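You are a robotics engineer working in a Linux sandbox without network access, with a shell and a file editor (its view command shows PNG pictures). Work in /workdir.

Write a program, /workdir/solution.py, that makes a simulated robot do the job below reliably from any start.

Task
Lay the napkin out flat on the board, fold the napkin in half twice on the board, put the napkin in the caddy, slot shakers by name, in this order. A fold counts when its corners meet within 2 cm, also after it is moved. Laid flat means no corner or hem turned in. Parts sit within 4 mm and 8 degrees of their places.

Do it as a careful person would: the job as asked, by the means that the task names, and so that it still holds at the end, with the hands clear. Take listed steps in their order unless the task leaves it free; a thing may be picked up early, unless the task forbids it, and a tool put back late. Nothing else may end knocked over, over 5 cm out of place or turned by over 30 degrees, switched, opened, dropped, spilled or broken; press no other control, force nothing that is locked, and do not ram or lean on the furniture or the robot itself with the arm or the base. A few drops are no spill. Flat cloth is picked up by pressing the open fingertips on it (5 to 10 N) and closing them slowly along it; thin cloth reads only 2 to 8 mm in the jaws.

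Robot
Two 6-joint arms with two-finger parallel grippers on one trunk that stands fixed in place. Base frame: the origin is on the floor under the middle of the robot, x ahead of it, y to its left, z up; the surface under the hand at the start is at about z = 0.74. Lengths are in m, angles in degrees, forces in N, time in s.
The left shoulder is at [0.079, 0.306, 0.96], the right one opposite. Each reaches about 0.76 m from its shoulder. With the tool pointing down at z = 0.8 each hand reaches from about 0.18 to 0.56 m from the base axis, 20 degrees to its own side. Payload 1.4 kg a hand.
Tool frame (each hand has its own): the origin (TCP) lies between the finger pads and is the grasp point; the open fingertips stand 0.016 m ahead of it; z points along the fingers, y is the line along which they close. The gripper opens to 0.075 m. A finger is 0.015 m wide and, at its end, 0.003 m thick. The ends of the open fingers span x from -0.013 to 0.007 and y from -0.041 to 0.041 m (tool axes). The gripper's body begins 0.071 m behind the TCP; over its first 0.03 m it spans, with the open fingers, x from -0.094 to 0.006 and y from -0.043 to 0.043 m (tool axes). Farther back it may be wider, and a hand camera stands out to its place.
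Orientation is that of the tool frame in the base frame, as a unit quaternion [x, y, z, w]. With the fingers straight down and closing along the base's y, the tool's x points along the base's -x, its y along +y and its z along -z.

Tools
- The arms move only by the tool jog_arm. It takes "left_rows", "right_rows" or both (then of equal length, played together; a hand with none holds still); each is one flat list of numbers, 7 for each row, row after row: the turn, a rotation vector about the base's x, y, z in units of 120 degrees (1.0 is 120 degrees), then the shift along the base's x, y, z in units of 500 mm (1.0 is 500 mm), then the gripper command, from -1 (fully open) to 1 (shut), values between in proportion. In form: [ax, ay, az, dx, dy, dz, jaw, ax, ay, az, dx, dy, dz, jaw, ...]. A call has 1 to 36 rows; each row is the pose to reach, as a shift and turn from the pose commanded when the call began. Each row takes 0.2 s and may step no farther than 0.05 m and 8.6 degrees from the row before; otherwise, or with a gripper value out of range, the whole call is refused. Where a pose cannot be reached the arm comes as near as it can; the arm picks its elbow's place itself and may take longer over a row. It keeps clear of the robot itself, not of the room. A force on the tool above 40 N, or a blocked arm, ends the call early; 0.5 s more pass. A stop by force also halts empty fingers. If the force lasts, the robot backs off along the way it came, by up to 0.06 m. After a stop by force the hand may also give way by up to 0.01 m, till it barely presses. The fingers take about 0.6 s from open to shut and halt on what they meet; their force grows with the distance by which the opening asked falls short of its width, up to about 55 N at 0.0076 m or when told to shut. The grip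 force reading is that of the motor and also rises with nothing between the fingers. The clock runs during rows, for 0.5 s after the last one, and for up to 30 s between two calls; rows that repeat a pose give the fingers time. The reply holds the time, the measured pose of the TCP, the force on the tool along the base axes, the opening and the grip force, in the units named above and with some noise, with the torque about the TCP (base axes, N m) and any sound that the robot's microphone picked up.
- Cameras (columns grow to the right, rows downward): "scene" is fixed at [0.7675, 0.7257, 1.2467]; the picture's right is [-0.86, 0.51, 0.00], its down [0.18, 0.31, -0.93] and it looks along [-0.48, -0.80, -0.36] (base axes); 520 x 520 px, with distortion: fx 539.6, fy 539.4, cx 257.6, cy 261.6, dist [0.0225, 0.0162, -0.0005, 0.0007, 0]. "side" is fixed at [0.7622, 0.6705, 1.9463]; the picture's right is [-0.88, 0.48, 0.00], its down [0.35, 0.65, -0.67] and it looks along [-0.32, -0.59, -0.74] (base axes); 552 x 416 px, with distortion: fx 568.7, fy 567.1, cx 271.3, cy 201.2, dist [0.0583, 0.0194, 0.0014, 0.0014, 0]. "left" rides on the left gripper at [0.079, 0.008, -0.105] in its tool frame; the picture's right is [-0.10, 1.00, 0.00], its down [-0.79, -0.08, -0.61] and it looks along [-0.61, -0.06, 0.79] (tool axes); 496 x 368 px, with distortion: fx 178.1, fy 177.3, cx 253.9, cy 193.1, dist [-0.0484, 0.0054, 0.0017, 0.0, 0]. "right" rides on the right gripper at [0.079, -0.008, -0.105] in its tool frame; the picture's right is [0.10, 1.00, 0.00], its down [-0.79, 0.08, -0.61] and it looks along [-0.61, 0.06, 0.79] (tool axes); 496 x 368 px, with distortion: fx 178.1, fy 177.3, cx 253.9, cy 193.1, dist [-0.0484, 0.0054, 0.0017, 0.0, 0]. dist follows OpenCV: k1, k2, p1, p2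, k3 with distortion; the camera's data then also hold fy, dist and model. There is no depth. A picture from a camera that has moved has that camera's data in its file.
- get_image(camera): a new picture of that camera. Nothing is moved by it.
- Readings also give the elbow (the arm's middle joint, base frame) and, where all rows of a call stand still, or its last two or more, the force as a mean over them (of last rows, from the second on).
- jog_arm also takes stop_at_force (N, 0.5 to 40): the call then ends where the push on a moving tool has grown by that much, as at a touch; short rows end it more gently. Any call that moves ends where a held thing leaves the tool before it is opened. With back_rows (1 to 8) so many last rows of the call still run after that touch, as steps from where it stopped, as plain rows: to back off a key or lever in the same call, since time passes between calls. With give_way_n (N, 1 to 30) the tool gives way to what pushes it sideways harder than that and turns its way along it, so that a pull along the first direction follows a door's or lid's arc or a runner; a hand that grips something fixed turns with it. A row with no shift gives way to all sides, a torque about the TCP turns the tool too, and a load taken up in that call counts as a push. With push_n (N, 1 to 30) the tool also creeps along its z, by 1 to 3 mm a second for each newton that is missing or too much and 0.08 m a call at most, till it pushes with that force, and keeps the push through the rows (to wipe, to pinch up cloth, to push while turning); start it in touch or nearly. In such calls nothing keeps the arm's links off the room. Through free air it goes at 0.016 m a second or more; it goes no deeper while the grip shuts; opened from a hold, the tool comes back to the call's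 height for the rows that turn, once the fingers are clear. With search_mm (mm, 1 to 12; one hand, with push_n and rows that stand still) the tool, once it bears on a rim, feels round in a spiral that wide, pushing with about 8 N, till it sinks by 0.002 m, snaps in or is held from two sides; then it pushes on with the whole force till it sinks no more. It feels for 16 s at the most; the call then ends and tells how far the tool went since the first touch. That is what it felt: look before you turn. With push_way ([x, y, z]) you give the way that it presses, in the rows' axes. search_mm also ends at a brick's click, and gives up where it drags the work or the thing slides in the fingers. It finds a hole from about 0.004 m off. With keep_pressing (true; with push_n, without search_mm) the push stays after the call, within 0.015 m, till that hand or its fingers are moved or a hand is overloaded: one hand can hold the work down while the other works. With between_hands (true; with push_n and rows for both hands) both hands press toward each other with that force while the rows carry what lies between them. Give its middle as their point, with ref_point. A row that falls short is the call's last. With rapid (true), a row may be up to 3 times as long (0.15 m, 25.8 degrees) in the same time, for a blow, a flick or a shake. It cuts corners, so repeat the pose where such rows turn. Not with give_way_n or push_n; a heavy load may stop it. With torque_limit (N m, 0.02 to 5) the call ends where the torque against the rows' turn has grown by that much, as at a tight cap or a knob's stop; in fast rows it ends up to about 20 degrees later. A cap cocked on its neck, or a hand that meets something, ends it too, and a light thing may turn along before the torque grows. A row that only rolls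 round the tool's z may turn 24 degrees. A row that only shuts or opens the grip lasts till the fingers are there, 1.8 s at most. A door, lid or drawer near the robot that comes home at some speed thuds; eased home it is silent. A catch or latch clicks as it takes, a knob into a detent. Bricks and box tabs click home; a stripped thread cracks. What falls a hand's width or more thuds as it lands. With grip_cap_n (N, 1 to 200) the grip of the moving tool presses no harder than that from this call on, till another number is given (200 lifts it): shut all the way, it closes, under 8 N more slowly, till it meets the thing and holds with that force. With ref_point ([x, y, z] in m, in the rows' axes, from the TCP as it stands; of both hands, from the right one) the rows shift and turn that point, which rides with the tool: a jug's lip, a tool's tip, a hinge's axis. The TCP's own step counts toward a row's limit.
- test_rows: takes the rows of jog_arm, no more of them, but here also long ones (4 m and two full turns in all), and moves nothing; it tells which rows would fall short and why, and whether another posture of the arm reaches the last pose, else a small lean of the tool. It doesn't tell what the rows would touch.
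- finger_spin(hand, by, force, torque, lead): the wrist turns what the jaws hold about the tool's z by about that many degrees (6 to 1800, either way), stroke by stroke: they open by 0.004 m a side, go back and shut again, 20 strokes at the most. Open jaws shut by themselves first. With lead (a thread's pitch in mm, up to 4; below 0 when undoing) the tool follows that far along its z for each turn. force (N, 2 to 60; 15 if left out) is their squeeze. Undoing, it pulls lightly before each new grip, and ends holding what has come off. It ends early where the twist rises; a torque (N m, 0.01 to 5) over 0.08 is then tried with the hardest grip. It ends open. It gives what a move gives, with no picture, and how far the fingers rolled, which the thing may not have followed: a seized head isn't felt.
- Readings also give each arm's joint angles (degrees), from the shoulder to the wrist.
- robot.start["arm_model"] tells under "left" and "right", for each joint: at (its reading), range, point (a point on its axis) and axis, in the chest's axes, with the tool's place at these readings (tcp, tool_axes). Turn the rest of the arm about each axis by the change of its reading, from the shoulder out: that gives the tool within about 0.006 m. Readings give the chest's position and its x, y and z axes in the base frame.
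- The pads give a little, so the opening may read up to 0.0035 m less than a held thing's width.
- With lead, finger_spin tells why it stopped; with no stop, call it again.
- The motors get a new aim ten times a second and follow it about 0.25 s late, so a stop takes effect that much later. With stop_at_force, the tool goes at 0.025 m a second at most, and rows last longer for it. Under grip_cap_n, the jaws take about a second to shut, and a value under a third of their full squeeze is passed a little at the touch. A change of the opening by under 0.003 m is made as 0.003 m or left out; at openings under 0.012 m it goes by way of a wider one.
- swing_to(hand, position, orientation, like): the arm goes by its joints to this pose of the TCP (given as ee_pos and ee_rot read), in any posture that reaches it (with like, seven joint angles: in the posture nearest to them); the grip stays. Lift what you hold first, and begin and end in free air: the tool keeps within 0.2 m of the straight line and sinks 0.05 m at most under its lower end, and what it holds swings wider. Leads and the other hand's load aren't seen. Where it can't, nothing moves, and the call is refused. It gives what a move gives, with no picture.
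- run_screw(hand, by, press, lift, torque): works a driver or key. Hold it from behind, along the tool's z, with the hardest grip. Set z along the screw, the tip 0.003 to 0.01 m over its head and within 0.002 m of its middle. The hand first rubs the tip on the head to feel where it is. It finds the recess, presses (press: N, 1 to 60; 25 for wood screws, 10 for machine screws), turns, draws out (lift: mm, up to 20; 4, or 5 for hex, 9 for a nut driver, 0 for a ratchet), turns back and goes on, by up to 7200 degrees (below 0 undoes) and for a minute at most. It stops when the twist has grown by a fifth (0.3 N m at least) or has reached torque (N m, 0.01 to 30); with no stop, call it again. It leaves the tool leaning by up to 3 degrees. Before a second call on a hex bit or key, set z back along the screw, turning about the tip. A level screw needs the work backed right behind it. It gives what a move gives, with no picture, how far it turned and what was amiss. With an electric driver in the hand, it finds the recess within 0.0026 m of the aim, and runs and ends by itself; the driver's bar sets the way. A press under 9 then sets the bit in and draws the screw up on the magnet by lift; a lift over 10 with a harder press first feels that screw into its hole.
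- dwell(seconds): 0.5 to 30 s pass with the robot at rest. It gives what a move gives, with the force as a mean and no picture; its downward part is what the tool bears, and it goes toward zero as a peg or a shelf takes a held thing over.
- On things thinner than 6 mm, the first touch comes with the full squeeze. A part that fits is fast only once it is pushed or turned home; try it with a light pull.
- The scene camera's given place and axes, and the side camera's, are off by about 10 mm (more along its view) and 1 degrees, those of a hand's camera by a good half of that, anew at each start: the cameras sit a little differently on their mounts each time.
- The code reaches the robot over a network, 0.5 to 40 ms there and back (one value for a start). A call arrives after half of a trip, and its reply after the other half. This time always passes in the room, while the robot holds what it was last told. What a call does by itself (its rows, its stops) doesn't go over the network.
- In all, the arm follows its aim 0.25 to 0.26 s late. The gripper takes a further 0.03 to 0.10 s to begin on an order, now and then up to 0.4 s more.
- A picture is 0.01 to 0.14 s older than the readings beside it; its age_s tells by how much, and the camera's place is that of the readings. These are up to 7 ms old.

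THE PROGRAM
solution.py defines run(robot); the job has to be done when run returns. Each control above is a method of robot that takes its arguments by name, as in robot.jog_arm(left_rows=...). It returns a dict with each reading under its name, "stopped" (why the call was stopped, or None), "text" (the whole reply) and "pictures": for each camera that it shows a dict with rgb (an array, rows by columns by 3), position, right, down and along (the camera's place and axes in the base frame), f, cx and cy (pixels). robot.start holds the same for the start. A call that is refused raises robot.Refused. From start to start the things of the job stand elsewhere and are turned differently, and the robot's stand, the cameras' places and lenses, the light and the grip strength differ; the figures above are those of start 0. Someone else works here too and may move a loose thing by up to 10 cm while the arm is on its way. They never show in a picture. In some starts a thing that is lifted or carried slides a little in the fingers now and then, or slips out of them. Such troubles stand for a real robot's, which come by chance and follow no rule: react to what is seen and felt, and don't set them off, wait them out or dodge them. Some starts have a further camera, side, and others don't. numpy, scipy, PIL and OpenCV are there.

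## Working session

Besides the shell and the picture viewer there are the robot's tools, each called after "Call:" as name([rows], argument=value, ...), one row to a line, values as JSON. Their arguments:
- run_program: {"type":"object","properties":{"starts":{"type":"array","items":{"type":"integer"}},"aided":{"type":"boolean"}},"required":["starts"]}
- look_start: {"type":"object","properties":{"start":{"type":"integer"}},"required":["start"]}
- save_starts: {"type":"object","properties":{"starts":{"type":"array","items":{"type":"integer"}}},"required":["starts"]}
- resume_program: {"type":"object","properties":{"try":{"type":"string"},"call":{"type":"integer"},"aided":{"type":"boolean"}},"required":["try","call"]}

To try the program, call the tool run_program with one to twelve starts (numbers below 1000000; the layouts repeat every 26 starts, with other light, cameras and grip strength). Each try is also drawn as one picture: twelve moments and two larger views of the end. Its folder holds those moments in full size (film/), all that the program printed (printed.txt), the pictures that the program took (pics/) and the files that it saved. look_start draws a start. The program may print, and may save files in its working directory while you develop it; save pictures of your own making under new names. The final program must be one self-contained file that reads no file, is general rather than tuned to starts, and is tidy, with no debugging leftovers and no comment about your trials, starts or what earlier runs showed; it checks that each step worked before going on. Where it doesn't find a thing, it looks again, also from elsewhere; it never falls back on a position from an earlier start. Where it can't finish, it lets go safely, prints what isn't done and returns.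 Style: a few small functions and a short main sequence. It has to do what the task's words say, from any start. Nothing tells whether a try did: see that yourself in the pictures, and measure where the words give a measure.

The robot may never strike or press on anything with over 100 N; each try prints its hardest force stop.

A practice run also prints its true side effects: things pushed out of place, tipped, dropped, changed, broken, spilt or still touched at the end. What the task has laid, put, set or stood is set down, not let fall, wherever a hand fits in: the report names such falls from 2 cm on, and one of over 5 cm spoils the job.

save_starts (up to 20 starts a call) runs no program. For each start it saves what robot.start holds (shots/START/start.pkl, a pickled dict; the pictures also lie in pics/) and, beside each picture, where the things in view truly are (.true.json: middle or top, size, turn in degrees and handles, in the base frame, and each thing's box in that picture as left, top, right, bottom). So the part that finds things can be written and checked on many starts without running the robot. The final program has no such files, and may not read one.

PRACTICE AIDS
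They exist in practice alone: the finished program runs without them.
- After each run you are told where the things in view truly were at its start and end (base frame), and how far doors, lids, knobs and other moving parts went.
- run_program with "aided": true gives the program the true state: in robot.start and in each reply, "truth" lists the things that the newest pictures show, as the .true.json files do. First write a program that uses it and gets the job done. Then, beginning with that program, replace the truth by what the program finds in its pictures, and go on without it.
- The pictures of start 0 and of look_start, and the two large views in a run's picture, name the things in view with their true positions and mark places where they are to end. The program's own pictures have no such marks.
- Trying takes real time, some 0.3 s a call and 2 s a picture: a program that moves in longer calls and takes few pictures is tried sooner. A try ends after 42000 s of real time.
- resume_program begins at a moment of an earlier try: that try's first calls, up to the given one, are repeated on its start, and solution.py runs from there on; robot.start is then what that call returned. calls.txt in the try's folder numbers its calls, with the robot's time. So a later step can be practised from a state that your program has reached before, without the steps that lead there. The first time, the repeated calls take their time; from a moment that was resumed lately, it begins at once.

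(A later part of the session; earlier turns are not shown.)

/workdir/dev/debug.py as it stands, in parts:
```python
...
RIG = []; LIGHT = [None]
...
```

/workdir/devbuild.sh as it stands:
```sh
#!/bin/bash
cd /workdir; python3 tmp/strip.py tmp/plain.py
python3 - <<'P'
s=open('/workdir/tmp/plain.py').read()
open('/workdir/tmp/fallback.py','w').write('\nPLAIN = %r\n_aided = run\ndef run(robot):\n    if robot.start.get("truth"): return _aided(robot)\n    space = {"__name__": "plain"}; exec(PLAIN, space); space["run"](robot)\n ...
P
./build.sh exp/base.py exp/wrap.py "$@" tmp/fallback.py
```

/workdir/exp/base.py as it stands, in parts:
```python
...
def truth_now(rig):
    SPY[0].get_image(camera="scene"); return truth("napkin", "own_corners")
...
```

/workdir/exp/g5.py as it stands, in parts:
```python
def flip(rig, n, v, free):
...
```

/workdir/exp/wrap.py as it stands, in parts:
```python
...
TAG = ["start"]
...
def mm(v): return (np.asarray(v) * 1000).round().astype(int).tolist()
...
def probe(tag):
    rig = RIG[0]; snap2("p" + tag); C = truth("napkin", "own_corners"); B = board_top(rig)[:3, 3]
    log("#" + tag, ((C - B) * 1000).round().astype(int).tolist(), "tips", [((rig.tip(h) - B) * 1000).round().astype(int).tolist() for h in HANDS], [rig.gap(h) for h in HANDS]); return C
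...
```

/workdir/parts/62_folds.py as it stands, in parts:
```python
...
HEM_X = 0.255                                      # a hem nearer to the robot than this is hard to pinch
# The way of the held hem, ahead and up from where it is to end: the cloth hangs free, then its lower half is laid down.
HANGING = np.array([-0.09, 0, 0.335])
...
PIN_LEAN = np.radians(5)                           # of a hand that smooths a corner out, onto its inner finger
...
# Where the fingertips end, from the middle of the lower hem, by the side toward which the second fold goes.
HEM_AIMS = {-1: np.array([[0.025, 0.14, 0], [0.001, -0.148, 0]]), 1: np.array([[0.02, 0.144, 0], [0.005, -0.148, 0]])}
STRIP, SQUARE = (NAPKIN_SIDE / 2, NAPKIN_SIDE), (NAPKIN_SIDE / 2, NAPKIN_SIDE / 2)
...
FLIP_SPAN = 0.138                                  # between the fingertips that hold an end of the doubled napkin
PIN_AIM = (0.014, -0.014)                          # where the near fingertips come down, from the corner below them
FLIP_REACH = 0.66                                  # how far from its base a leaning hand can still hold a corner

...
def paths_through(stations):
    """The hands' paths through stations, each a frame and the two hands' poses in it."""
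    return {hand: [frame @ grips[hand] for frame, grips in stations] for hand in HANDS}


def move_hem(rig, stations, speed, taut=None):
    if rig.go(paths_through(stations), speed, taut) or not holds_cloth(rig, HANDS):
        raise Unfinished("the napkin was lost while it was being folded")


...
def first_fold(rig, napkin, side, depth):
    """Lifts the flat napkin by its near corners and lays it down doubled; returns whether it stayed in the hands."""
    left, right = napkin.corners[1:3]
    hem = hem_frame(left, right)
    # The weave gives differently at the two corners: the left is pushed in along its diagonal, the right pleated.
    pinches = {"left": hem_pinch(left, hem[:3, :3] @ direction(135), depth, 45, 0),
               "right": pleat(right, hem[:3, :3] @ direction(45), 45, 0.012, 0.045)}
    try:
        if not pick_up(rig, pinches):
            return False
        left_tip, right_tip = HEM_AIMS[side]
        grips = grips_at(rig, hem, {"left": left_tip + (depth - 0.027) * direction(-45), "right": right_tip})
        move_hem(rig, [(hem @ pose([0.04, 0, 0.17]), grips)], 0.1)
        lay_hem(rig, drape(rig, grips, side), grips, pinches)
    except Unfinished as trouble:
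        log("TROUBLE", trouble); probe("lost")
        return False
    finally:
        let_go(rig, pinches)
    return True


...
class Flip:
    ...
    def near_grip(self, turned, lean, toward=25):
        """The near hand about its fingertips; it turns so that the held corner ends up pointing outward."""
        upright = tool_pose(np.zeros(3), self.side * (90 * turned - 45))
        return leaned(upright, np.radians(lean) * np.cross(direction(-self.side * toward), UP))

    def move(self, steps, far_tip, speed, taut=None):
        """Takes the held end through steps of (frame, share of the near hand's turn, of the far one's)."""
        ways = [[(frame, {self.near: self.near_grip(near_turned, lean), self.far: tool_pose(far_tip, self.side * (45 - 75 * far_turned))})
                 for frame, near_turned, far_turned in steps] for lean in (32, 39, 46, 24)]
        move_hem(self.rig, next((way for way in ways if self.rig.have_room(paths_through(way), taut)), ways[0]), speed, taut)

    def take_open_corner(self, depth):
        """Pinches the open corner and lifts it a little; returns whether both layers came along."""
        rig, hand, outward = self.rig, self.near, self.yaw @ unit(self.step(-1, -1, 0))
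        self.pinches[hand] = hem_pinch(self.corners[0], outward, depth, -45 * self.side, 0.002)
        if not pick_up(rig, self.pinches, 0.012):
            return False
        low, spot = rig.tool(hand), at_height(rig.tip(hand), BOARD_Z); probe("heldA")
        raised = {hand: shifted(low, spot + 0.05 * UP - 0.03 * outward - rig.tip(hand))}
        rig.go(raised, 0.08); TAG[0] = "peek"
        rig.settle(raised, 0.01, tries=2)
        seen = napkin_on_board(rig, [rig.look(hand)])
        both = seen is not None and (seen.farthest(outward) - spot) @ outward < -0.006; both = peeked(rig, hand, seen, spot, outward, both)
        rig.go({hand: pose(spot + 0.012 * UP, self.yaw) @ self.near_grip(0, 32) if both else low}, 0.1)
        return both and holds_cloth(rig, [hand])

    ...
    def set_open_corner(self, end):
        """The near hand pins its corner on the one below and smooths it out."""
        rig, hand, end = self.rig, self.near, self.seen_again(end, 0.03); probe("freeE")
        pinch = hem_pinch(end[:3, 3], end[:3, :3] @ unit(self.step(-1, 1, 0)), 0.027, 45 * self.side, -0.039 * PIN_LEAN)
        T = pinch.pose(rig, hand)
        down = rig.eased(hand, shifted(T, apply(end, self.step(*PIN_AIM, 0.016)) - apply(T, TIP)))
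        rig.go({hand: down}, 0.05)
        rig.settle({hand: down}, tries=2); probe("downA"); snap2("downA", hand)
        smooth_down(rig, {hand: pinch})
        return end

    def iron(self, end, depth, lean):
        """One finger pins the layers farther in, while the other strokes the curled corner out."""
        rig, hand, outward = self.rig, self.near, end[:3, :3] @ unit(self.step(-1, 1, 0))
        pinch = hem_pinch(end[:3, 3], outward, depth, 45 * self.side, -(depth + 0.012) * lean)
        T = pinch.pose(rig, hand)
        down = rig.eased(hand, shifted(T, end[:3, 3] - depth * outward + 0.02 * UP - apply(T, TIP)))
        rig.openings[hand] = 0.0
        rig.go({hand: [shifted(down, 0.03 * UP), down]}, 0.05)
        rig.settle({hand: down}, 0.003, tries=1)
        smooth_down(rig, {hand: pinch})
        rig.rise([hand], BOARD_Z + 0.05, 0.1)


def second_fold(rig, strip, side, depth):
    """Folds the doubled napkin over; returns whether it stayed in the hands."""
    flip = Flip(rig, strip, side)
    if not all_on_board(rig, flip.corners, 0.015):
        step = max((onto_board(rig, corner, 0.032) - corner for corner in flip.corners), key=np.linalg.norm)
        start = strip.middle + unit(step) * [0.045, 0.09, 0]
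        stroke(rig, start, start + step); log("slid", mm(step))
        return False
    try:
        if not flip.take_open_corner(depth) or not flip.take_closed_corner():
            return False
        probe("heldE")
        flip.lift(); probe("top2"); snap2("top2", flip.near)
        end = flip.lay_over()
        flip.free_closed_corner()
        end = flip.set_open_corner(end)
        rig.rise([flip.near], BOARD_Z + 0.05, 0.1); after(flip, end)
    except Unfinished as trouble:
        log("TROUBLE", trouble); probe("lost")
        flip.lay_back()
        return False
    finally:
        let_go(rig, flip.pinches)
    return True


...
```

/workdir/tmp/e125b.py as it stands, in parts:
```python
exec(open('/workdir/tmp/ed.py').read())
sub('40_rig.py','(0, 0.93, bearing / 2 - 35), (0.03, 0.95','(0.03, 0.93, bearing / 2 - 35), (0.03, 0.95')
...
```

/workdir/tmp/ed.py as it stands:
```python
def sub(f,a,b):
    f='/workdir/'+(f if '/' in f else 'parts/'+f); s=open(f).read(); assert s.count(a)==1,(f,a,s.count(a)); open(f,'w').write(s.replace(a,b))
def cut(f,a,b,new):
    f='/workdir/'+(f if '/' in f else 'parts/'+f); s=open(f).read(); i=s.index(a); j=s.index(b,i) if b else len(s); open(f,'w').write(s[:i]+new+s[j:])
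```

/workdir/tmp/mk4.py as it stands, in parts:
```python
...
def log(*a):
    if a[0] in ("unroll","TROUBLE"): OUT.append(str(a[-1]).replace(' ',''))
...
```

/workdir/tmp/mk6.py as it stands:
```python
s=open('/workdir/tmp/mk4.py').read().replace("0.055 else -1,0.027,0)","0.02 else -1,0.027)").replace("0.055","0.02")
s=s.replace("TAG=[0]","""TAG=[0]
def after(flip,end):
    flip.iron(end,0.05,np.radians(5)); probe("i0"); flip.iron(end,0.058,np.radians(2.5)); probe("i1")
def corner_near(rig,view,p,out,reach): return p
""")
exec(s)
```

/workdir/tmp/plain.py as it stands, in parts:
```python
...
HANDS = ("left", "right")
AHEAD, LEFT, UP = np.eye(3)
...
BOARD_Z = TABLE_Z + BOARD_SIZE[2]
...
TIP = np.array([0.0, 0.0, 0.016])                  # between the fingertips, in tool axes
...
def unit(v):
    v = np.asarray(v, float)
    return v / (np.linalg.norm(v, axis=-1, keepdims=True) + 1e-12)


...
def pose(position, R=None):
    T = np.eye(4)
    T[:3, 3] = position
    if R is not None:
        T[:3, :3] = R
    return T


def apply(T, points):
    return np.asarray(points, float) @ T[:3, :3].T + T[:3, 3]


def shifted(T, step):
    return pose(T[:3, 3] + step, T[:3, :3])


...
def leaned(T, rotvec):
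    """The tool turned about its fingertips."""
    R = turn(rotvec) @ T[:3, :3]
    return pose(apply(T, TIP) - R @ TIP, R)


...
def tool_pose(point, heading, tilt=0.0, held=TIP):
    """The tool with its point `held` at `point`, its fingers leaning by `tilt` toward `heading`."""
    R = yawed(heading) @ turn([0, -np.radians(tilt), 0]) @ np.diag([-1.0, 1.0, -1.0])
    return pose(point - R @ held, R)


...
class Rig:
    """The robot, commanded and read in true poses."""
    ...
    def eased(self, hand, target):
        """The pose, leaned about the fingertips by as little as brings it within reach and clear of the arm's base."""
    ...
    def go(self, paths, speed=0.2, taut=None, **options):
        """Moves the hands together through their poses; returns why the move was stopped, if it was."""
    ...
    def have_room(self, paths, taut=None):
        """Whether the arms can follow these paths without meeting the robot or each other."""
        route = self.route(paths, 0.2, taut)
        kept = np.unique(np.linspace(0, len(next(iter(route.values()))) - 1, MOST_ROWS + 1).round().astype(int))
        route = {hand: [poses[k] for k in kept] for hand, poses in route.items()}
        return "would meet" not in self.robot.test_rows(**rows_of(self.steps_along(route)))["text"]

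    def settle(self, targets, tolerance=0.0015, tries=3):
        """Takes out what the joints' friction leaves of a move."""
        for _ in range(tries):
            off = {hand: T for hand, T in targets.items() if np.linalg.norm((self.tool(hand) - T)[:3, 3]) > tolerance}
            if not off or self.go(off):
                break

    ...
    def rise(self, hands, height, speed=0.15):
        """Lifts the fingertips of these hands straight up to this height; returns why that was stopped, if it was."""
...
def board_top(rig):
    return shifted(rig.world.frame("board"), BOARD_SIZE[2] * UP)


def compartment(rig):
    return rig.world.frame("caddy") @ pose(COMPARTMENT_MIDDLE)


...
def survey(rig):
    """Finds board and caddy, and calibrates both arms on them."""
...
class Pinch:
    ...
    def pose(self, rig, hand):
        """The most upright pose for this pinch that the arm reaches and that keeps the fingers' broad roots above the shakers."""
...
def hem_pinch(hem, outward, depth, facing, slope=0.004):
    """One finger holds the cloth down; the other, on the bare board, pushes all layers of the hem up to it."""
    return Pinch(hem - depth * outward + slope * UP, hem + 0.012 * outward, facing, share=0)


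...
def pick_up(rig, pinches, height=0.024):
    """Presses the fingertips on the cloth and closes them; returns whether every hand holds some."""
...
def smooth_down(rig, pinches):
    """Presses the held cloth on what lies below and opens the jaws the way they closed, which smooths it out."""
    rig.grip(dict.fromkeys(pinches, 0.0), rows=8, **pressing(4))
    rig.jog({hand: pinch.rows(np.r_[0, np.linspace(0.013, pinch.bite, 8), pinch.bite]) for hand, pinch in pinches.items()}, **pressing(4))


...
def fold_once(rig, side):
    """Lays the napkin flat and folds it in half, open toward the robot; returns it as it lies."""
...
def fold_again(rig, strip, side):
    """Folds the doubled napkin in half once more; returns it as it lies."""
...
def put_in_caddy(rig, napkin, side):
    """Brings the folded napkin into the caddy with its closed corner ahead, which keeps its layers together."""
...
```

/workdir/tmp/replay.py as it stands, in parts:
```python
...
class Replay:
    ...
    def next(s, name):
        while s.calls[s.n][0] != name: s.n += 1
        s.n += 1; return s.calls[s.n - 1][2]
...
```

Call:
run_program(starts=[3411,3412,3413,3414,3415,3416,3417,3418,3419], aided=true)

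```text
start 3411: the program ran to its end; ended at 0 s after 6 calls; force stops 0; side effects: none; picture: runs/130_start3411/film.png
truly, at the start (base frame, m): napkin middle [0.366, 0.384, 0.776], its own corners [[0.508, 0.328, 0.775], [0.465, 0.517, 0.763], [0.239, 0.374, 0.763], [0.28, 0.25, 0.763]], 43% lying open; board top [0.359, 0.344, 0.762], turned -87.0 degrees; caddy top [0.303, -0.02, 0.746], turned -90.0 degrees; cheese shaker middle [0.437, 0.629, 0.788], turned -135.0 degrees; chili shaker middle [0.246, 0.72, 0.788], turned -86.0 degrees; basil shaker middle [0.443, 0.71, 0.788], turned 69.0 degrees; garlic shaker middle [0.234, 0.647, 0.788], turned -176.0 degrees; fennel shaker middle [0.312, 0.719, 0.788], turned 149.0 degrees; caddy middle [0.339, -0.02, 0.755], turned -90.0 degrees; shaker stand middle [0.344, 0.686, 0.753], turned -86.0 degrees; board middle [0.359, 0.344, 0.751], turned -87.0 degrees
truly, at the end (base frame, m): napkin middle [0.366, 0.384, 0.776], its own corners [[0.508, 0.328, 0.775], [0.465, 0.517, 0.763], [0.239, 0.374, 0.763], [0.28, 0.25, 0.763]], 43% lying open; board top [0.359, 0.344, 0.762], turned -87.0 degrees; caddy top [0.303, -0.02, 0.746], turned -90.0 degrees; cheese shaker middle [0.437, 0.629, 0.788], turned -135.0 degrees; chili shaker middle [0.246, 0.72, 0.788], turned -86.0 degrees; basil shaker middle [0.443, 0.71, 0.788], turned 69.0 degrees; garlic shaker middle [0.234, 0.647, 0.788], turned -176.0 degrees; fennel shaker middle [0.312, 0.719, 0.788], turned 149.0 degrees; caddy middle [0.339, -0.02, 0.755], turned -90.0 degrees; shaker stand middle [0.344, 0.686, 0.753], turned -86.0 degrees; board middle [0.359, 0.344, 0.751], turned -87.0 degrees

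start 3412: the program ran to its end; ended at 0 s after 6 calls; force stops 0; side effects: none; picture: runs/130_start3412/film.png
truly, at the start (base frame, m): napkin middle [0.531, -0.107, 0.776], its own corners [[0.679, -0.158, 0.776], [0.619, 0.028, 0.763], [0.41, -0.118, 0.763], [0.447, -0.243, 0.763]], 44% lying open; board top [0.514, -0.116, 0.762], turned -89.0 degrees; caddy top [0.453, -0.47, 0.746], turned -90.0 degrees; cheese shaker middle [0.52, 0.219, 0.788], turned 86.0 degrees; chili shaker middle [0.365, 0.276, 0.788], turned -92.0 degrees; basil shaker middle [0.622, 0.268, 0.778], turned 176.0 degrees; garlic shaker middle [0.371, 0.168, 0.788], turned 78.0 degrees; fennel shaker middle [0.433, 0.244, 0.788], turned -12.0 degrees; board middle [0.514, -0.116, 0.751], turned -89.0 degrees; shaker stand middle [0.459, 0.234, 0.753], turned -92.0 degrees; caddy middle [0.489, -0.47, 0.755], turned -90.0 degrees
truly, at the end (base frame, m): napkin middle [0.531, -0.107, 0.776], its own corners [[0.679, -0.158, 0.776], [0.619, 0.028, 0.763], [0.41, -0.118, 0.763], [0.447, -0.243, 0.763]], 44% lying open; board top [0.514, -0.116, 0.762], turned -89.0 degrees; caddy top [0.453, -0.47, 0.746], turned -90.0 degrees; cheese shaker middle [0.52, 0.219, 0.788], turned 86.0 degrees; chili shaker middle [0.365, 0.276, 0.788], turned -92.0 degrees; basil shaker middle [0.622, 0.268, 0.778], turned 176.0 degrees; garlic shaker middle [0.371, 0.168, 0.788], turned 78.0 degrees; fennel shaker middle [0.433, 0.244, 0.788], turned -12.0 degrees; board middle [0.514, -0.116, 0.751], turned -89.0 degrees; shaker stand middle [0.459, 0.234, 0.753], turned -92.0 degrees; caddy middle [0.489, -0.47, 0.755], turned -90.0 degrees

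start 3413: the program ran to its end; ended at 0 s after 6 calls; force stops 0; side effects: none; picture: runs/130_start3413/film.png
truly, at the start (base frame, m): napkin middle [0.411, 0.031, 0.775], its own corners [[0.547, -0.047, 0.777], [0.526, 0.146, 0.763], [0.293, 0.042, 0.763], [0.308, -0.086, 0.763]], 43% lying open; board top [0.409, -0.005, 0.762], turned -90.0 degrees; caddy top [0.353, -0.37, 0.746], turned -90.0 degrees; cheese shaker middle [0.482, 0.283, 0.788], turned 172.0 degrees; chili shaker middle [0.281, 0.364, 0.788], turned -1.0 degrees; basil shaker middle [0.501, 0.37, 0.788], turned 93.0 degrees; garlic shaker middle [0.351, 0.264, 0.788], turned 51.0 degrees; fennel shaker middle [0.422, 0.32, 0.788], turned 15.0 degrees; board middle [0.409, -0.005, 0.751], turned -90.0 degrees; shaker stand middle [0.411, 0.341, 0.753], turned -86.0 degrees; caddy middle [0.389, -0.37, 0.755], turned -90.0 degrees
truly, at the end (base frame, m): napkin middle [0.411, 0.031, 0.775], its own corners [[0.547, -0.047, 0.777], [0.526, 0.146, 0.763], [0.293, 0.042, 0.763], [0.308, -0.086, 0.763]], 43% lying open; board top [0.409, -0.005, 0.762], turned -90.0 degrees; caddy top [0.353, -0.37, 0.746], turned -90.0 degrees; cheese shaker middle [0.482, 0.283, 0.788], turned 172.0 degrees; chili shaker middle [0.281, 0.364, 0.788], turned -1.0 degrees; basil shaker middle [0.501, 0.37, 0.788], turned 93.0 degrees; garlic shaker middle [0.351, 0.264, 0.788], turned 51.0 degrees; fennel shaker middle [0.422, 0.32, 0.788], turned 15.0 degrees; board middle [0.409, -0.005, 0.751], turned -90.0 degrees; shaker stand middle [0.411, 0.341, 0.753], turned -86.0 degrees; caddy middle [0.389, -0.37, 0.755], turned -90.0 degrees

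start 3414: the program ran to its end; ended at 0 s after 6 calls; force stops 0; side effects: none; picture: runs/130_start3414/film.png
truly, at the start (base frame, m): napkin middle [0.447, -0.028, 0.775], its own corners [[0.593, -0.087, 0.776], [0.548, 0.101, 0.763], [0.334, -0.035, 0.763], [0.356, -0.16, 0.763]], 45% lying open; board top [0.465, -0.06, 0.762], turned -87.0 degrees; caddy top [0.403, -0.42, 0.746], turned -90.0 degrees; cheese shaker middle [0.589, 0.207, 0.788], turned 50.0 degrees; chili shaker middle [0.282, 0.279, 0.778], turned 42.0 degrees; basil shaker middle [0.579, 0.306, 0.788], turned -159.0 degrees; garlic shaker middle [0.465, 0.229, 0.788], turned -45.0 degrees; fennel shaker middle [0.491, 0.299, 0.788], turned 81.0 degrees; board middle [0.465, -0.06, 0.751], turned -87.0 degrees; shaker stand middle [0.485, 0.278, 0.753], turned -92.0 degrees; caddy middle [0.439, -0.42, 0.755], turned -90.0 degrees
truly, at the end (base frame, m): napkin middle [0.447, -0.028, 0.775], its own corners [[0.593, -0.087, 0.776], [0.548, 0.101, 0.763], [0.334, -0.035, 0.763], [0.356, -0.16, 0.763]], 45% lying open; board top [0.465, -0.06, 0.762], turned -87.0 degrees; caddy top [0.403, -0.42, 0.746], turned -90.0 degrees; cheese shaker middle [0.589, 0.207, 0.788], turned 50.0 degrees; chili shaker middle [0.282, 0.279, 0.778], turned 42.0 degrees; basil shaker middle [0.579, 0.306, 0.788], turned -159.0 degrees; garlic shaker middle [0.465, 0.229, 0.788], turned -45.0 degrees; fennel shaker middle [0.491, 0.299, 0.788], turned 81.0 degrees; board middle [0.465, -0.06, 0.751], turned -87.0 degrees; shaker stand middle [0.485, 0.278, 0.753], turned -92.0 degrees; caddy middle [0.439, -0.42, 0.755], turned -90.0 degrees

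start 3415: the program ran to its end; ended at 0 s after 6 calls; force stops 0; side effects: none; picture: runs/130_start3415/film.png
truly, at the start (base frame, m): napkin middle [0.436, 0.174, 0.776], its own corners [[0.573, 0.097, 0.774], [0.563, 0.211, 0.793], [0.315, 0.196, 0.763], [0.329, 0.057, 0.763]], 40% lying open; board top [0.441, 0.137, 0.762], turned -90.0 degrees; caddy top [0.403, -0.22, 0.746], turned -90.0 degrees; cheese shaker middle [0.464, 0.389, 0.788], turned -164.0 degrees; chili shaker middle [0.338, 0.529, 0.788], turned 32.0 degrees; basil shaker middle [0.505, 0.513, 0.788], turned -115.0 degrees; garlic shaker middle [0.311, 0.392, 0.788], turned -165.0 degrees; fennel shaker middle [0.425, 0.504, 0.788], turned -175.0 degrees; shaker stand middle [0.405, 0.459, 0.753], turned -91.0 degrees; board middle [0.441, 0.137, 0.751], turned -90.0 degrees; caddy middle [0.439, -0.22, 0.755], turned -90.0 degrees
truly, at the end (base frame, m): napkin middle [0.436, 0.174, 0.776], its own corners [[0.573, 0.097, 0.774], [0.563, 0.211, 0.793], [0.315, 0.196, 0.763], [0.329, 0.057, 0.763]], 40% lying open; board top [0.441, 0.137, 0.762], turned -90.0 degrees; caddy top [0.403, -0.22, 0.746], turned -90.0 degrees; cheese shaker middle [0.464, 0.389, 0.788], turned -164.0 degrees; chili shaker middle [0.338, 0.529, 0.788], turned 32.0 degrees; basil shaker middle [0.505, 0.513, 0.788], turned -115.0 degrees; garlic shaker middle [0.311, 0.392, 0.788], turned -165.0 degrees; fennel shaker middle [0.425, 0.504, 0.788], turned -175.0 degrees; shaker stand middle [0.405, 0.459, 0.753], turned -91.0 degrees; board middle [0.441, 0.137, 0.751], turned -90.0 degrees; caddy middle [0.439, -0.22, 0.755], turned -90.0 degrees

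start 3416: the program ran to its end; ended at 0 s after 6 calls; force stops 0; side effects: none; picture: runs/130_start3416/film.png
truly, at the start (base frame, m): napkin middle [0.387, -0.065, 0.776], its own corners [[0.534, -0.124, 0.776], [0.495, 0.063, 0.763], [0.272, -0.071, 0.763], [0.297, -0.197, 0.763]], 45% lying open; board top [0.408, -0.11, 0.762], turned -89.0 degrees; caddy top [0.353, -0.47, 0.746], turned -90.0 degrees; cheese shaker middle [0.465, 0.176, 0.788], turned 16.0 degrees; chili shaker middle [0.299, 0.269, 0.788], turned 133.0 degrees; basil shaker middle [0.559, 0.253, 0.778], turned -124.0 degrees; garlic shaker middle [0.305, 0.195, 0.788], turned 95.0 degrees; fennel shaker middle [0.428, 0.243, 0.788], turned 31.0 degrees; board middle [0.408, -0.11, 0.751], turned -89.0 degrees; shaker stand middle [0.357, 0.221, 0.753], turned -87.0 degrees; caddy middle [0.389, -0.47, 0.755], turned -90.0 degrees
truly, at the end (base frame, m): napkin middle [0.387, -0.065, 0.776], its own corners [[0.534, -0.124, 0.776], [0.495, 0.063, 0.763], [0.272, -0.071, 0.763], [0.297, -0.197, 0.763]], 45% lying open; board top [0.408, -0.11, 0.762], turned -89.0 degrees; caddy top [0.353, -0.47, 0.746], turned -90.0 degrees; cheese shaker middle [0.465, 0.176, 0.788], turned 16.0 degrees; chili shaker middle [0.299, 0.269, 0.788], turned 133.0 degrees; basil shaker middle [0.559, 0.253, 0.778], turned -124.0 degrees; garlic shaker middle [0.305, 0.195, 0.788], turned 95.0 degrees; fennel shaker middle [0.428, 0.243, 0.788], turned 31.0 degrees; board middle [0.408, -0.11, 0.751], turned -89.0 degrees; shaker stand middle [0.357, 0.221, 0.753], turned -87.0 degrees; caddy middle [0.389, -0.47, 0.755], turned -90.0 degrees

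start 3417: the program ran to its end; ended at 0 s after 6 calls; force stops 0; side effects: none; picture: runs/130_start3417/film.png
truly, at the start (base frame, m): napkin middle [0.53, -0.154, 0.775], its own corners [[0.679, -0.209, 0.777], [0.632, -0.024, 0.763], [0.412, -0.16, 0.763], [0.441, -0.285, 0.763]], 44% lying open; board top [0.504, -0.099, 0.762], turned -93.0 degrees; caddy top [0.453, -0.47, 0.746], turned -90.0 degrees; cheese shaker middle [0.649, 0.16, 0.778], turned -107.0 degrees; chili shaker middle [0.396, 0.264, 0.788], turned -92.0 degrees; basil shaker middle [0.621, 0.279, 0.778], turned 14.0 degrees; garlic shaker middle [0.418, 0.155, 0.788], turned 117.0 degrees; fennel shaker middle [0.547, 0.232, 0.788], turned -118.0 degrees; board middle [0.504, -0.099, 0.751], turned -93.0 degrees; shaker stand middle [0.462, 0.216, 0.753], turned -88.0 degrees; caddy middle [0.489, -0.47, 0.755], turned -90.0 degrees
truly, at the end (base frame, m): napkin middle [0.53, -0.154, 0.775], its own corners [[0.679, -0.209, 0.777], [0.632, -0.024, 0.763], [0.412, -0.16, 0.763], [0.441, -0.285, 0.763]], 44% lying open; board top [0.504, -0.099, 0.762], turned -93.0 degrees; caddy top [0.453, -0.47, 0.746], turned -90.0 degrees; cheese shaker middle [0.649, 0.16, 0.778], turned -107.0 degrees; chili shaker middle [0.396, 0.264, 0.788], turned -92.0 degrees; basil shaker middle [0.621, 0.279, 0.778], turned 14.0 degrees; garlic shaker middle [0.418, 0.155, 0.788], turned 117.0 degrees; fennel shaker middle [0.547, 0.232, 0.788], turned -118.0 degrees; board middle [0.504, -0.099, 0.751], turned -93.0 degrees; shaker stand middle [0.462, 0.216, 0.753], turned -88.0 degrees; caddy middle [0.489, -0.47, 0.755], turned -90.0 degrees

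start 3418: the program ran to its end; ended at 0 s after 6 calls; force stops 0; side effects: none; picture: runs/130_start3418/film.png
truly, at the start (base frame, m): napkin middle [0.54, -0.223, 0.775], its own corners [[0.684, -0.269, 0.776], [0.621, -0.086, 0.763], [0.422, -0.236, 0.763], [0.463, -0.364, 0.763]], 44% lying open; board top [0.509, -0.205, 0.762], turned -90.0 degrees; caddy top [0.453, -0.57, 0.746], turned -90.0 degrees; cheese shaker middle [0.634, 0.085, 0.788], turned 60.0 degrees; chili shaker middle [0.331, 0.137, 0.778], turned -65.0 degrees; basil shaker middle [0.643, 0.159, 0.788], turned -4.0 degrees; garlic shaker middle [0.459, 0.07, 0.788], turned 27.0 degrees; fennel shaker middle [0.48, 0.173, 0.788], turned 136.0 degrees; board middle [0.509, -0.205, 0.751], turned -90.0 degrees; shaker stand middle [0.537, 0.142, 0.753], turned -86.0 degrees; caddy middle [0.489, -0.57, 0.755], turned -90.0 degrees
truly, at the end (base frame, m): napkin middle [0.54, -0.223, 0.775], its own corners [[0.684, -0.269, 0.776], [0.621, -0.086, 0.763], [0.422, -0.236, 0.763], [0.463, -0.364, 0.763]], 44% lying open; board top [0.509, -0.205, 0.762], turned -90.0 degrees; caddy top [0.453, -0.57, 0.746], turned -90.0 degrees; cheese shaker middle [0.634, 0.085, 0.788], turned 60.0 degrees; chili shaker middle [0.331, 0.137, 0.778], turned -65.0 degrees; basil shaker middle [0.643, 0.159, 0.788], turned -4.0 degrees; garlic shaker middle [0.459, 0.07, 0.788], turned 27.0 degrees; fennel shaker middle [0.48, 0.173, 0.788], turned 136.0 degrees; board middle [0.509, -0.205, 0.751], turned -90.0 degrees; shaker stand middle [0.537, 0.142, 0.753], turned -86.0 degrees; caddy middle [0.489, -0.57, 0.755], turned -90.0 degrees

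start 3419: the program ran to its end; ended at 0 s after 6 calls; force stops 0; side effects: none; picture: runs/130_start3419/film.png
truly, at the start (base frame, m): napkin middle [0.485, -0.249, 0.775], its own corners [[0.631, -0.287, 0.775], [0.559, -0.107, 0.763], [0.364, -0.266, 0.763], [0.414, -0.395, 0.763]], 45% lying open; board top [0.44, -0.26, 0.762], turned -90.0 degrees; caddy top [0.403, -0.62, 0.746], turned -90.0 degrees; cheese shaker middle [0.613, 0.032, 0.778], turned -3.0 degrees; chili shaker middle [0.294, 0.038, 0.788], turned -175.0 degrees; basil shaker middle [0.501, 0.108, 0.788], turned -110.0 degrees; garlic shaker middle [0.396, 0.016, 0.788], turned -109.0 degrees; fennel shaker middle [0.419, 0.124, 0.788], turned -2.0 degrees; board middle [0.44, -0.26, 0.751], turned -90.0 degrees; shaker stand middle [0.421, 0.095, 0.753], turned -81.0 degrees; caddy middle [0.439, -0.62, 0.755], turned -90.0 degrees
truly, at the end (base frame, m): napkin middle [0.485, -0.249, 0.775], its own corners [[0.631, -0.287, 0.775], [0.559, -0.107, 0.763], [0.364, -0.266, 0.763], [0.414, -0.395, 0.763]], 45% lying open; board top [0.44, -0.26, 0.762], turned -90.0 degrees; caddy top [0.403, -0.62, 0.746], turned -90.0 degrees; cheese shaker middle [0.613, 0.032, 0.778], turned -3.0 degrees; chili shaker middle [0.294, 0.038, 0.788], turned -175.0 degrees; basil shaker middle [0.501, 0.108, 0.788], turned -110.0 degrees; garlic shaker middle [0.396, 0.016, 0.788], turned -109.0 degrees; fennel shaker middle [0.419, 0.124, 0.788], turned -2.0 degrees; board middle [0.44, -0.26, 0.751], turned -90.0 degrees; shaker stand middle [0.421, 0.095, 0.753], turned -81.0 degrees; caddy middle [0.439, -0.62, 0.755], turned -90.0 degrees
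```

```bash
cd /workdir; grep -h RES runs/130_*/log.txt | cut -d' ' -f4- | sort -k3 | awk '{k=$0; sub(/^[0-9]+ [0-9] /,"",k); r=k; sub(/.*} /,"",r); sub(/}.*/,"}",k); a[k]=a[k] " | " $2 ":" r} END{for(k in a) print k, a[k]}' | sort
```

```text
{'fl': -10}  | 0:-2,13 | 2:. | 1:12,13
{'fl': 10, 'roll': 20}  | 0:1,2,3,4,5,6,7,8,9 | 1:1,2,3,4,5,6,7,8,9,10 | 2:2,3,4,5,6,7,8,9,10
{'fl': 10}  | 0:1,2,3,4,5,6,7,8,9 | 1:1,2,3,4,5,6,7,8,9,10 | 2:2,3,4,5,6,7,8,9,10
{'fy': -0.025, 'roll': 20}  | 2:. | 1:10,11,12,13 | 0:12,13
{'fy': -0.025}  | 0:-2,3,11,12,13 | 2:. | 1:2,3,4,5,6,7,8
{'fy': 0.025}  | 0:2 | 2:2,3 | 1:2,3
{'fz': -0.02}  | 0:. | 2:2,3 | 1:2,3
{'fz': 0.025, 'roll': 20}  | 2:. | 1:2,3,4,5 | 0:2,3,4,5,6,7,8
{'fz': 0.025}  | 0:-2,2,3 | 1:2 | 2:7,8
{'nl': 14, 'roll': 20}  | 2:. | 0:10,11,12,13 | 1:2,3,7,8
{'nl': 14}  | 2:. | 1:2,3,4 | 0:9,10,11,12,13
{'nyaw': -15, 'roll': 20}  | 2:. | 1:2,3,4,5,6,7,8 | 0:9,12,13
{'nyaw': -15}  | 0:-2,11,12,13 | 2:. | 1:2,3
{'nyaw': 15, 'roll': 20}  | 0:-2,2,3 | 1:2,3 | 2:2,3,4,5,6,7,8,9,10,11,12
{'nyaw': 15}  | 2:. | 0:2,3 | 1:2,3
{'roll': -15}  | 1:2 | 0:2,3 | 2:6,7,8,9,10
{'spread': 0.04, 'roll': 20}  | 1:2 | 0:2,3,4,5,6,7,8 | 2:8,9
{}  | 0:-2,2,3 | 1:2,3 | 2:3,6,7,8,9,10
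```

```bash
cd /workdir; for d in runs/1{1[5-9],2[0-58]}_*; do grep -H -B1 -A1 "TROUBLE" $d/log.txt 2>/dev/null | grep -v "^--" | cut -c1-190 | sed 's/runs\///; s/\/log.txt//' | grep "STOPPED\|#lost" ; done | cut -c1-200; ls -d runs/1{1[5-9],2[0-58]}_* | wc -l
```

```text
121_start3252-[87 136s] STOPPED stopped in row 10 (left hand): the held thing left the tool; the commanded pose is now the measured one
121_start3252-[88 136s] #lost [[-182, -184, 49], [-160, 124, 35], [-198, 130, 327], [-217, -159, 336]] tips [[-199, 131, 329], [-207, -153, 327]] [0.0017, 0.0017]
121_start3273-[200 262s] #lost [[148, -184, 1], [184, 130, 1], [-8, 145, 153], [-58, -143, 172]] tips [[-16, 148, 170], [-54, -136, 171]] [0.0016, 0.002]
122_start3295-[158 218s] #lost [[-143, -100, 1], [-83, 178, 15], [-69, 177, 28], [-137, -83, 7]] tips [[48, 178, 43], [-80, 170, 30]] [0.0021, 0.0018]
123_start3308-[189 264s] STOPPED stopped in row 19 (left hand): the held thing left the tool; the commanded pose is now the measured one
123_start3308-[190 264s] #lost [[-200, -44, 1], [-125, 134, 119], [-130, 136, 122], [-184, -38, 2]] tips [[-2, 153, 100], [-125, 136, 115]] [0.0, 0.0022]
125_start3359-[233 294s] #lost [[-65, -39, 54], [-82, -16, 1], [-75, -17, 12], [-79, -55, 54]] tips [[-62, -44, 48], [50, -27, 44]] [0.0021, 0.0021]
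125_start3367-[267 343s] #lost [[-190, 27, 1], [-170, 44, 18], [-164, 38, 21], [-200, 38, 0]] tips [[-12, 171, 124], [-169, 46, 17]] [0.0305, 0.0027]
128_start3390-[201 272s] STOPPED stopped in row 9 (right hand): the held thing left the tool; the commanded pose is now the measured one
128_start3390-[202 272s] #lost [[-62, 38, 1], [-47, 188, 15], [-107, 136, 298], [-155, 118, 10]] tips [[-110, 138, 299], [-142, -150, 304]] [0.0018, 0.0]
128_start3399-[191 259s] #lost [[-111, -165, 27], [-154, 130, 1], [-151, 123, 6], [-107, -168, 28]] tips [[-116, -160, 30], [-2, -150, 31]] [0.002, 0.002]
128_start3399-[239 307s] #lost [[-117, -158, 31], [-152, 111, 1], [-148, 99, 6], [-97, -171, 22]] tips [[-104, -163, 21], [13, -162, 29]] [0.002, 0.002]
144
```

```bash
cd /workdir; grep -h " pick " runs/1{1[5-9],2[0-58]}_*/log.txt | python3 -c "
import sys,re,collections
two=collections.Counter();one=collections.Counter()
for l in sys.stdin:
    g=re.findall(r'\], ([\d.]+)\)',l)
    for x in g: (two if len(g)==2 else one)[round(float(x)*2000)/2]+=1
print(sorted(two.items()));print(sorted(one.items()))"; grep -n "def holds_cloth" -A2 parts/*; grep -n "holds_cloth" parts/* | wc -l; cat exp/r9.py
```

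```text
[(0.0, 19), (1.0, 4), (1.5, 102), (2.0, 139), (2.5, 4), (7.5, 1), (8.0, 1)]
[(0.0, 18), (1.0, 1), (1.5, 19), (2.0, 158), (2.5, 86), (3.0, 15), (3.5, 5), (5.0, 1), (6.0, 1), (6.5, 3), (7.0, 1), (8.5, 1), (39.0, 1), (40.0, 1), (43.0, 1)]
parts/60_cloth.py:84:def holds_cloth(rig, hands):
parts/60_cloth.py-85-    return all(0.0006 < rig.gap(hand) < 0.0075 for hand in hands)
parts/60_cloth.py-86-
5
def clock(): log("clock", time.strftime("%H:%M:%S"), round(time.process_time()))
MINUTES = 98
def experiment(robot):
    log("V"); WALL[0] = time.time() + MINUTES * 60; CAP[0] = 520; clock()
    rig = Rig(robot); survey(rig); RIG[:] = [rig]; log("mounts", rig.world.state[14:17] * 1000, np.degrees(rig.world.state[17:20]), rig.world.state[34:37] * 1000, np.degrees(rig.world.state[37:40]))
    side = 1 if board_top(rig)[1, 3] > 0.02 else -1; log("side", side)
    n = fold_once(rig, side); clock(); CAP[0] = 640
    n = fold_again(rig, n, side); clock(); CAP[0] = 1200
    TAG[0] = "carry"; put_in_caddy(rig, n, side)
    log("in caddy", mm(apply(np.linalg.inv(compartment(rig)), truth_now(rig)))); clock()
    TAG[0] = "shakers"; stage(rig, "shakers", slot_shakers); clear_hands(rig); clock(); result(rig, "end")
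def probe_shaker(*a): pass
```

```bash
cd /workdir; cp -r parts parts_old128; cat > tmp/e131.py <<'E'
exec(open('/workdir/tmp/ed.py').read())
F='/workdir/parts/62_folds.py'
sub(F,"PIN_AIM = (0.014, -0.014) ","PIN_AIM = (0.025, -0.024) ")
sub(F,"[0.001, -0.148, 0]]), 1:","[-0.003, -0.148, 0]]), 1:")
sub(F,"FLIP_REACH = 0.66 ","""# Ways to keep the hands apart in the flip, the best first: the near hand's lean, the far hand's roll and its tilt.
FLIP_POSTURES = ((32, 0, 0), (39, 0, 0), (46, 0, 0), (32, 20, 0), (32, 0, 10), (39, 20, 10), (24, 0, 0))
FLIP_REACH = 0.66 """)
sub(F,"""        if not pick_up(rig, pinches):
            return False
        left_tip""","""        if not pick_up(rig, pinches) or max(map(rig.gap, HANDS)) > WAD:
            return False
        left_tip""")
sub(F,"# The way of the held hem, ahead","WAD = 0.005                                        # a single corner that reads thicker than this is badly held\n# The way of the held hem, ahead")
s=open(F).read()
a=s.index("    def move(self, steps"); b=s.index("    def take_open_corner")
s=s[:a]+'''    def move(self, steps, far_tip, speed, taut=None):
        """Takes the held end through steps of (frame, share of the near hand's turn, of the far one's)."""
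        ways = [[(frame, {self.near: self.near_grip(near_turned, lean),
                          self.far: leaned(tool_pose(far_tip, self.side * (45 + roll - 75 * far_turned)), -np.radians(tilt) * LEFT)})
                 for frame, near_turned, far_turned in steps] for lean, roll, tilt in FLIP_POSTURES]
        way = next((way for way in ways if self.rig.have_room(paths_through(way), taut)), None); log("posture", [k for k, w in enumerate(ways) if w is way], len(steps))
        if way or len(steps) == 1:
            move_hem(self.rig, way or ways[0], speed, taut)
        else:
            for step in steps:
                self.move([step], far_tip, speed, taut)

'''+s[b:]
a=s.index("        smooth_down(rig, {hand: pinch})\n        return end"); b=s.index("def second_fold")
s=s[:a]+'''        smooth_down(rig, {hand: pinch})
        rig.rise([hand], BOARD_Z + 0.05, 0.1); probe("released")
        for lean in (PIN_LEAN, 0.4 * PIN_LEAN):
            self.iron(end, lean); probe("ironed%d" % (lean < PIN_LEAN))

    def iron(self, end, lean):
        """One finger pins the layers farther in, while the other strokes out the curl that the pinch left in the corner."""
        rig, hand, outward = self.rig, self.near, end[:3, :3] @ unit(self.step(-1, 1, 0))
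        pinch = hem_pinch(end[:3, 3], outward, 0.05, 45 * self.side, -0.062 * lean)
        T = pinch.pose(rig, hand)
        down = rig.eased(hand, shifted(T, apply(end, self.step(*PIN_AIM, 0.02)) - 0.03 * outward - apply(T, TIP)))
        rig.openings[hand] = 0.0
        rig.go({hand: [shifted(down, 0.03 * UP), down]}, 0.05)
        rig.settle({hand: down}, 0.003, tries=1)
        smooth_down(rig, {hand: pinch})
        rig.rise([hand], BOARD_Z + 0.05, 0.1)


'''+s[b:]
open(F,'w').write(s)
sub(F,"""        end = flip.set_open_corner(end)
        rig.rise([flip.near], BOARD_Z + 0.05, 0.1); after(flip, end)
""","""        flip.set_open_corner(end)
""")
E
python3 tmp/e131.py; sed -i 's/^def after(flip,end):$/def after_(flip,end):/' tmp/mk6.py; ./devbuild.sh exp/r9.py; timeout 500 python3 tmp/mk6.py 0,9,6,23 2>&1 | cut -c250-; sed -n '/^def see_napkin(/,/^def see_napkin_at/p' parts/50*
```

```text
2138 solution.py







def see_napkin(rig, shape=None):
    """Looks at the near and the far half of the board, with the other hand too if that shows no napkin of this shape."""
    rig.world.loosen()
    board, seen = board_top(rig), []
    hand = rig.nearer(board[:3, 3])
    for hand in (hand, other(hand)):
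        rig.openings[hand] = 0.0
        napkin = napkin_on_board(rig, [rig.look_at(hand, apply(board, x * AHEAD), 0.96, 0) for x in (-0.085, 0.09)])
        if napkin and (shape is None or napkin.misfit(*shape) < 1):
            return napkin
        seen += [napkin] if napkin else []
    if not seen:
        raise Unfinished("the napkin is not to be seen on the board")
    return min(seen, key=lambda napkin: napkin.misfit(*shape))


def see_napkin_at_caddy(rig):Traceback (most recent call last):
  File "/workdir/tmp/e131.py", line 3, in <module>
    sub(F,"PIN_AIM = (0.014, -0.014) ","PIN_AIM = (0.025, -0.024) ")
    ~~~^^^^^^^^^^^^^^^^^^^^^^^^^^^^^^^^^^^^^^^^^^^^^^^^^^^^^^^^^^^^^
  File "<string>", line 2, in sub
FileNotFoundError: [Errno 2] No such file or directory: '/workdir//workdir/parts/62_folds.py'
undefined set()
unused ['iron']
```

```bash
cd /workdir; sed -i "s#F='/workdir/parts/62_folds.py'#F='parts/62_folds.py'#" tmp/e131.py; python3 tmp/e131.py; ./devbuild.sh exp/r9.py; timeout 500 python3 tmp/mk6.py 0,9,6,23 2>&1 | sed 's/.*f1\[/f1[/'; diff parts_old128/62_folds.py parts/62_folds.py | head -90
```

```text
2148 solution.py
f1[l8 r0] heldA[l0 r9] heldE[l21 r32] top2[l18 r32] mid[l27 r32] low[l33 r32] freeE[l39 r32] downA[l39 r5] pinned[l39 r5] smoothed[l39 r5] released[l39 r5] pinned[l39 r5] smoothed[l39 r5] ironed0[l39 r5] pinned[l39 r2] smoothed[l39 r2] ironed1[l39 r2] end[l39 r2] heldC[l0 r2] carried[l0 r2] end[l0 r2]
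f1[l11 r0] heldA[l3 r0] heldE[l32 r9] top2[l32 r21] mid[l32 r27] low[l32 r33] freeE[l32 r41] downA[l5 r41] pinned[l5 r41] smoothed[l5 r41] released[l5 r41] pinned[l5 r41] smoothed[l5 r41] ironed0[l5 r41] pinned[l2 r41] smoothed[l2 r41] ironed1[l2 r41] end[l2 r41] heldC[l0 r18] carried[l0 r18] end[l0 r18]
f1[l11 r0] heldA[l0 r9] heldE[l15 r32] top2[l24 r32] mid[l30 r32] low[l33 r32] freeE[l44 r32] downA[l44 r5] pinned[l44 r5] smoothed[l44 r5] released[l44 r5] pinned[l44 r5] smoothed[l44 r5] ironed0[l44 r5] pinned[l44 r2] smoothed[l44 r2] ironed1[l44 r2] end[l44 r2] heldC[l0 r2] carried[l0 r2] end[l0 r5]
f1[l9 r0] heldA[l0 r9] heldE[l27 r32] top2[l18 r32] mid[l30 r32] low[l33 r32] freeE[l42 r32] downA[l42 r5] pinned[l42 r5] smoothed[l42 r5] released[l42 r5] pinned[l42 r5] smoothed[l42 r5] ironed0[l42 r5] pinned[l42 r2] smoothed[l42 r2] ironed1[l42 r2] end[l42 r2] heldC[l0 r2] carried[l0 r2] end[l0 r2]
5a6
> WAD = 0.005                                        # a single corner that reads thicker than this is badly held
15c16
< HEM_AIMS = {-1: np.array([[0.025, 0.14, 0], [0.001, -0.148, 0]]), 1: np.array([[0.02, 0.144, 0], [0.005, -0.148, 0]])}
---
> HEM_AIMS = {-1: np.array([[0.025, 0.14, 0], [-0.003, -0.148, 0]]), 1: np.array([[0.02, 0.144, 0], [0.005, -0.148, 0]])}
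21c22,24
< PIN_AIM = (0.014, -0.014)                          # where the near fingertips come down, from the corner below them
---
> PIN_AIM = (0.025, -0.024)                          # where the near fingertips come down, from the corner below them
> # Ways to keep the hands apart in the flip, the best first: the near hand's lean, the far hand's roll and its tilt.
> FLIP_POSTURES = ((32, 0, 0), (39, 0, 0), (46, 0, 0), (32, 20, 0), (32, 0, 10), (39, 20, 10), (24, 0, 0))
113c116
<         if not pick_up(rig, pinches):
---
>         if not pick_up(rig, pinches) or max(map(rig.gap, HANDS)) > WAD:
157,159c160,168
<         ways = [[(frame, {self.near: self.near_grip(near_turned, lean), self.far: tool_pose(far_tip, self.side * (45 - 75 * far_turned))})
<                  for frame, near_turned, far_turned in steps] for lean in (32, 39, 46, 24)]
<         move_hem(self.rig, next((way for way in ways if self.rig.have_room(paths_through(way), taut)), ways[0]), speed, taut)
---
>         ways = [[(frame, {self.near: self.near_grip(near_turned, lean),
>                           self.far: leaned(tool_pose(far_tip, self.side * (45 + roll - 75 * far_turned)), -np.radians(tilt) * LEFT)})
>                  for frame, near_turned, far_turned in steps] for lean, roll, tilt in FLIP_POSTURES]
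>         way = next((way for way in ways if self.rig.have_room(paths_through(way), taut)), None); log("posture", [k for k, w in enumerate(ways) if w is way], len(steps))
>         if way or len(steps) == 1:
>             move_hem(self.rig, way or ways[0], speed, taut)
>         else:
>             for step in steps:
>                 self.move([step], far_tip, speed, taut)
273c282,284
<         return end
---
>         rig.rise([hand], BOARD_Z + 0.05, 0.1); probe("released")
>         for lean in (PIN_LEAN, 0.4 * PIN_LEAN):
>             self.iron(end, lean); probe("ironed%d" % (lean < PIN_LEAN))
275,276c286,287
<     def iron(self, end, depth, lean):
<         """One finger pins the layers farther in, while the other strokes the curled corner out."""
---
>     def iron(self, end, lean):
>         """One finger pins the layers farther in, while the other strokes out the curl that the pinch left in the corner."""
278c289
<         pinch = hem_pinch(end[:3, 3], outward, depth, 45 * self.side, -(depth + 0.012) * lean)
---
>         pinch = hem_pinch(end[:3, 3], outward, 0.05, 45 * self.side, -0.062 * lean)
280c291
<         down = rig.eased(hand, shifted(T, end[:3, 3] - depth * outward + 0.02 * UP - apply(T, TIP)))
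---
>         down = rig.eased(hand, shifted(T, apply(end, self.step(*PIN_AIM, 0.02)) - 0.03 * outward - apply(T, TIP)))
303,304c314
<         end = flip.set_open_corner(end)
<         rig.rise([flip.near], BOARD_Z + 0.05, 0.1); after(flip, end)
---
>         flip.set_open_corner(end)
undefined set()
unused []
```

```bash
cd /workdir; cat > exp/r11.py <<'E'
def clock(): log("clock", time.strftime("%H:%M:%S"), round(time.process_time()))
def experiment(robot):
    log("V"); WALL[0] = time.time() + 41 * 60; CAP[0] = 330; clock()
    rig = Rig(robot); survey(rig); RIG[:] = [rig]
    side = 1 if board_top(rig)[1, 3] > 0.02 else -1; log("side", side)
    n = fold_once(rig, side); clock(); CAP[0] = 400
    n = fold_again(rig, n, side); clock(); CAP[0] = 460
    TAG[0] = "carry"; put_in_caddy(rig, n, side)
    log("in caddy", mm(apply(np.linalg.inv(compartment(rig)), truth_now(rig)))); clock()
def probe_shaker(*a): pass
E
./devbuild.sh exp/r11.py; python3 -c "print(3432%26)"; grep -n "WALL\|CAP\[" exp/base.py exp/wrap.py dev/debug.py | head
```

```text
2146 solution.py
0
dev/debug.py:12:            if s.t > CAP[0] or time.time() > WALL[0]: raise TimeoutError("cap")
dev/debug.py:22:SPY = [None]; CAP = [1500]; WALL = [time.time() + 1e5]
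undefined set()
unused []
```

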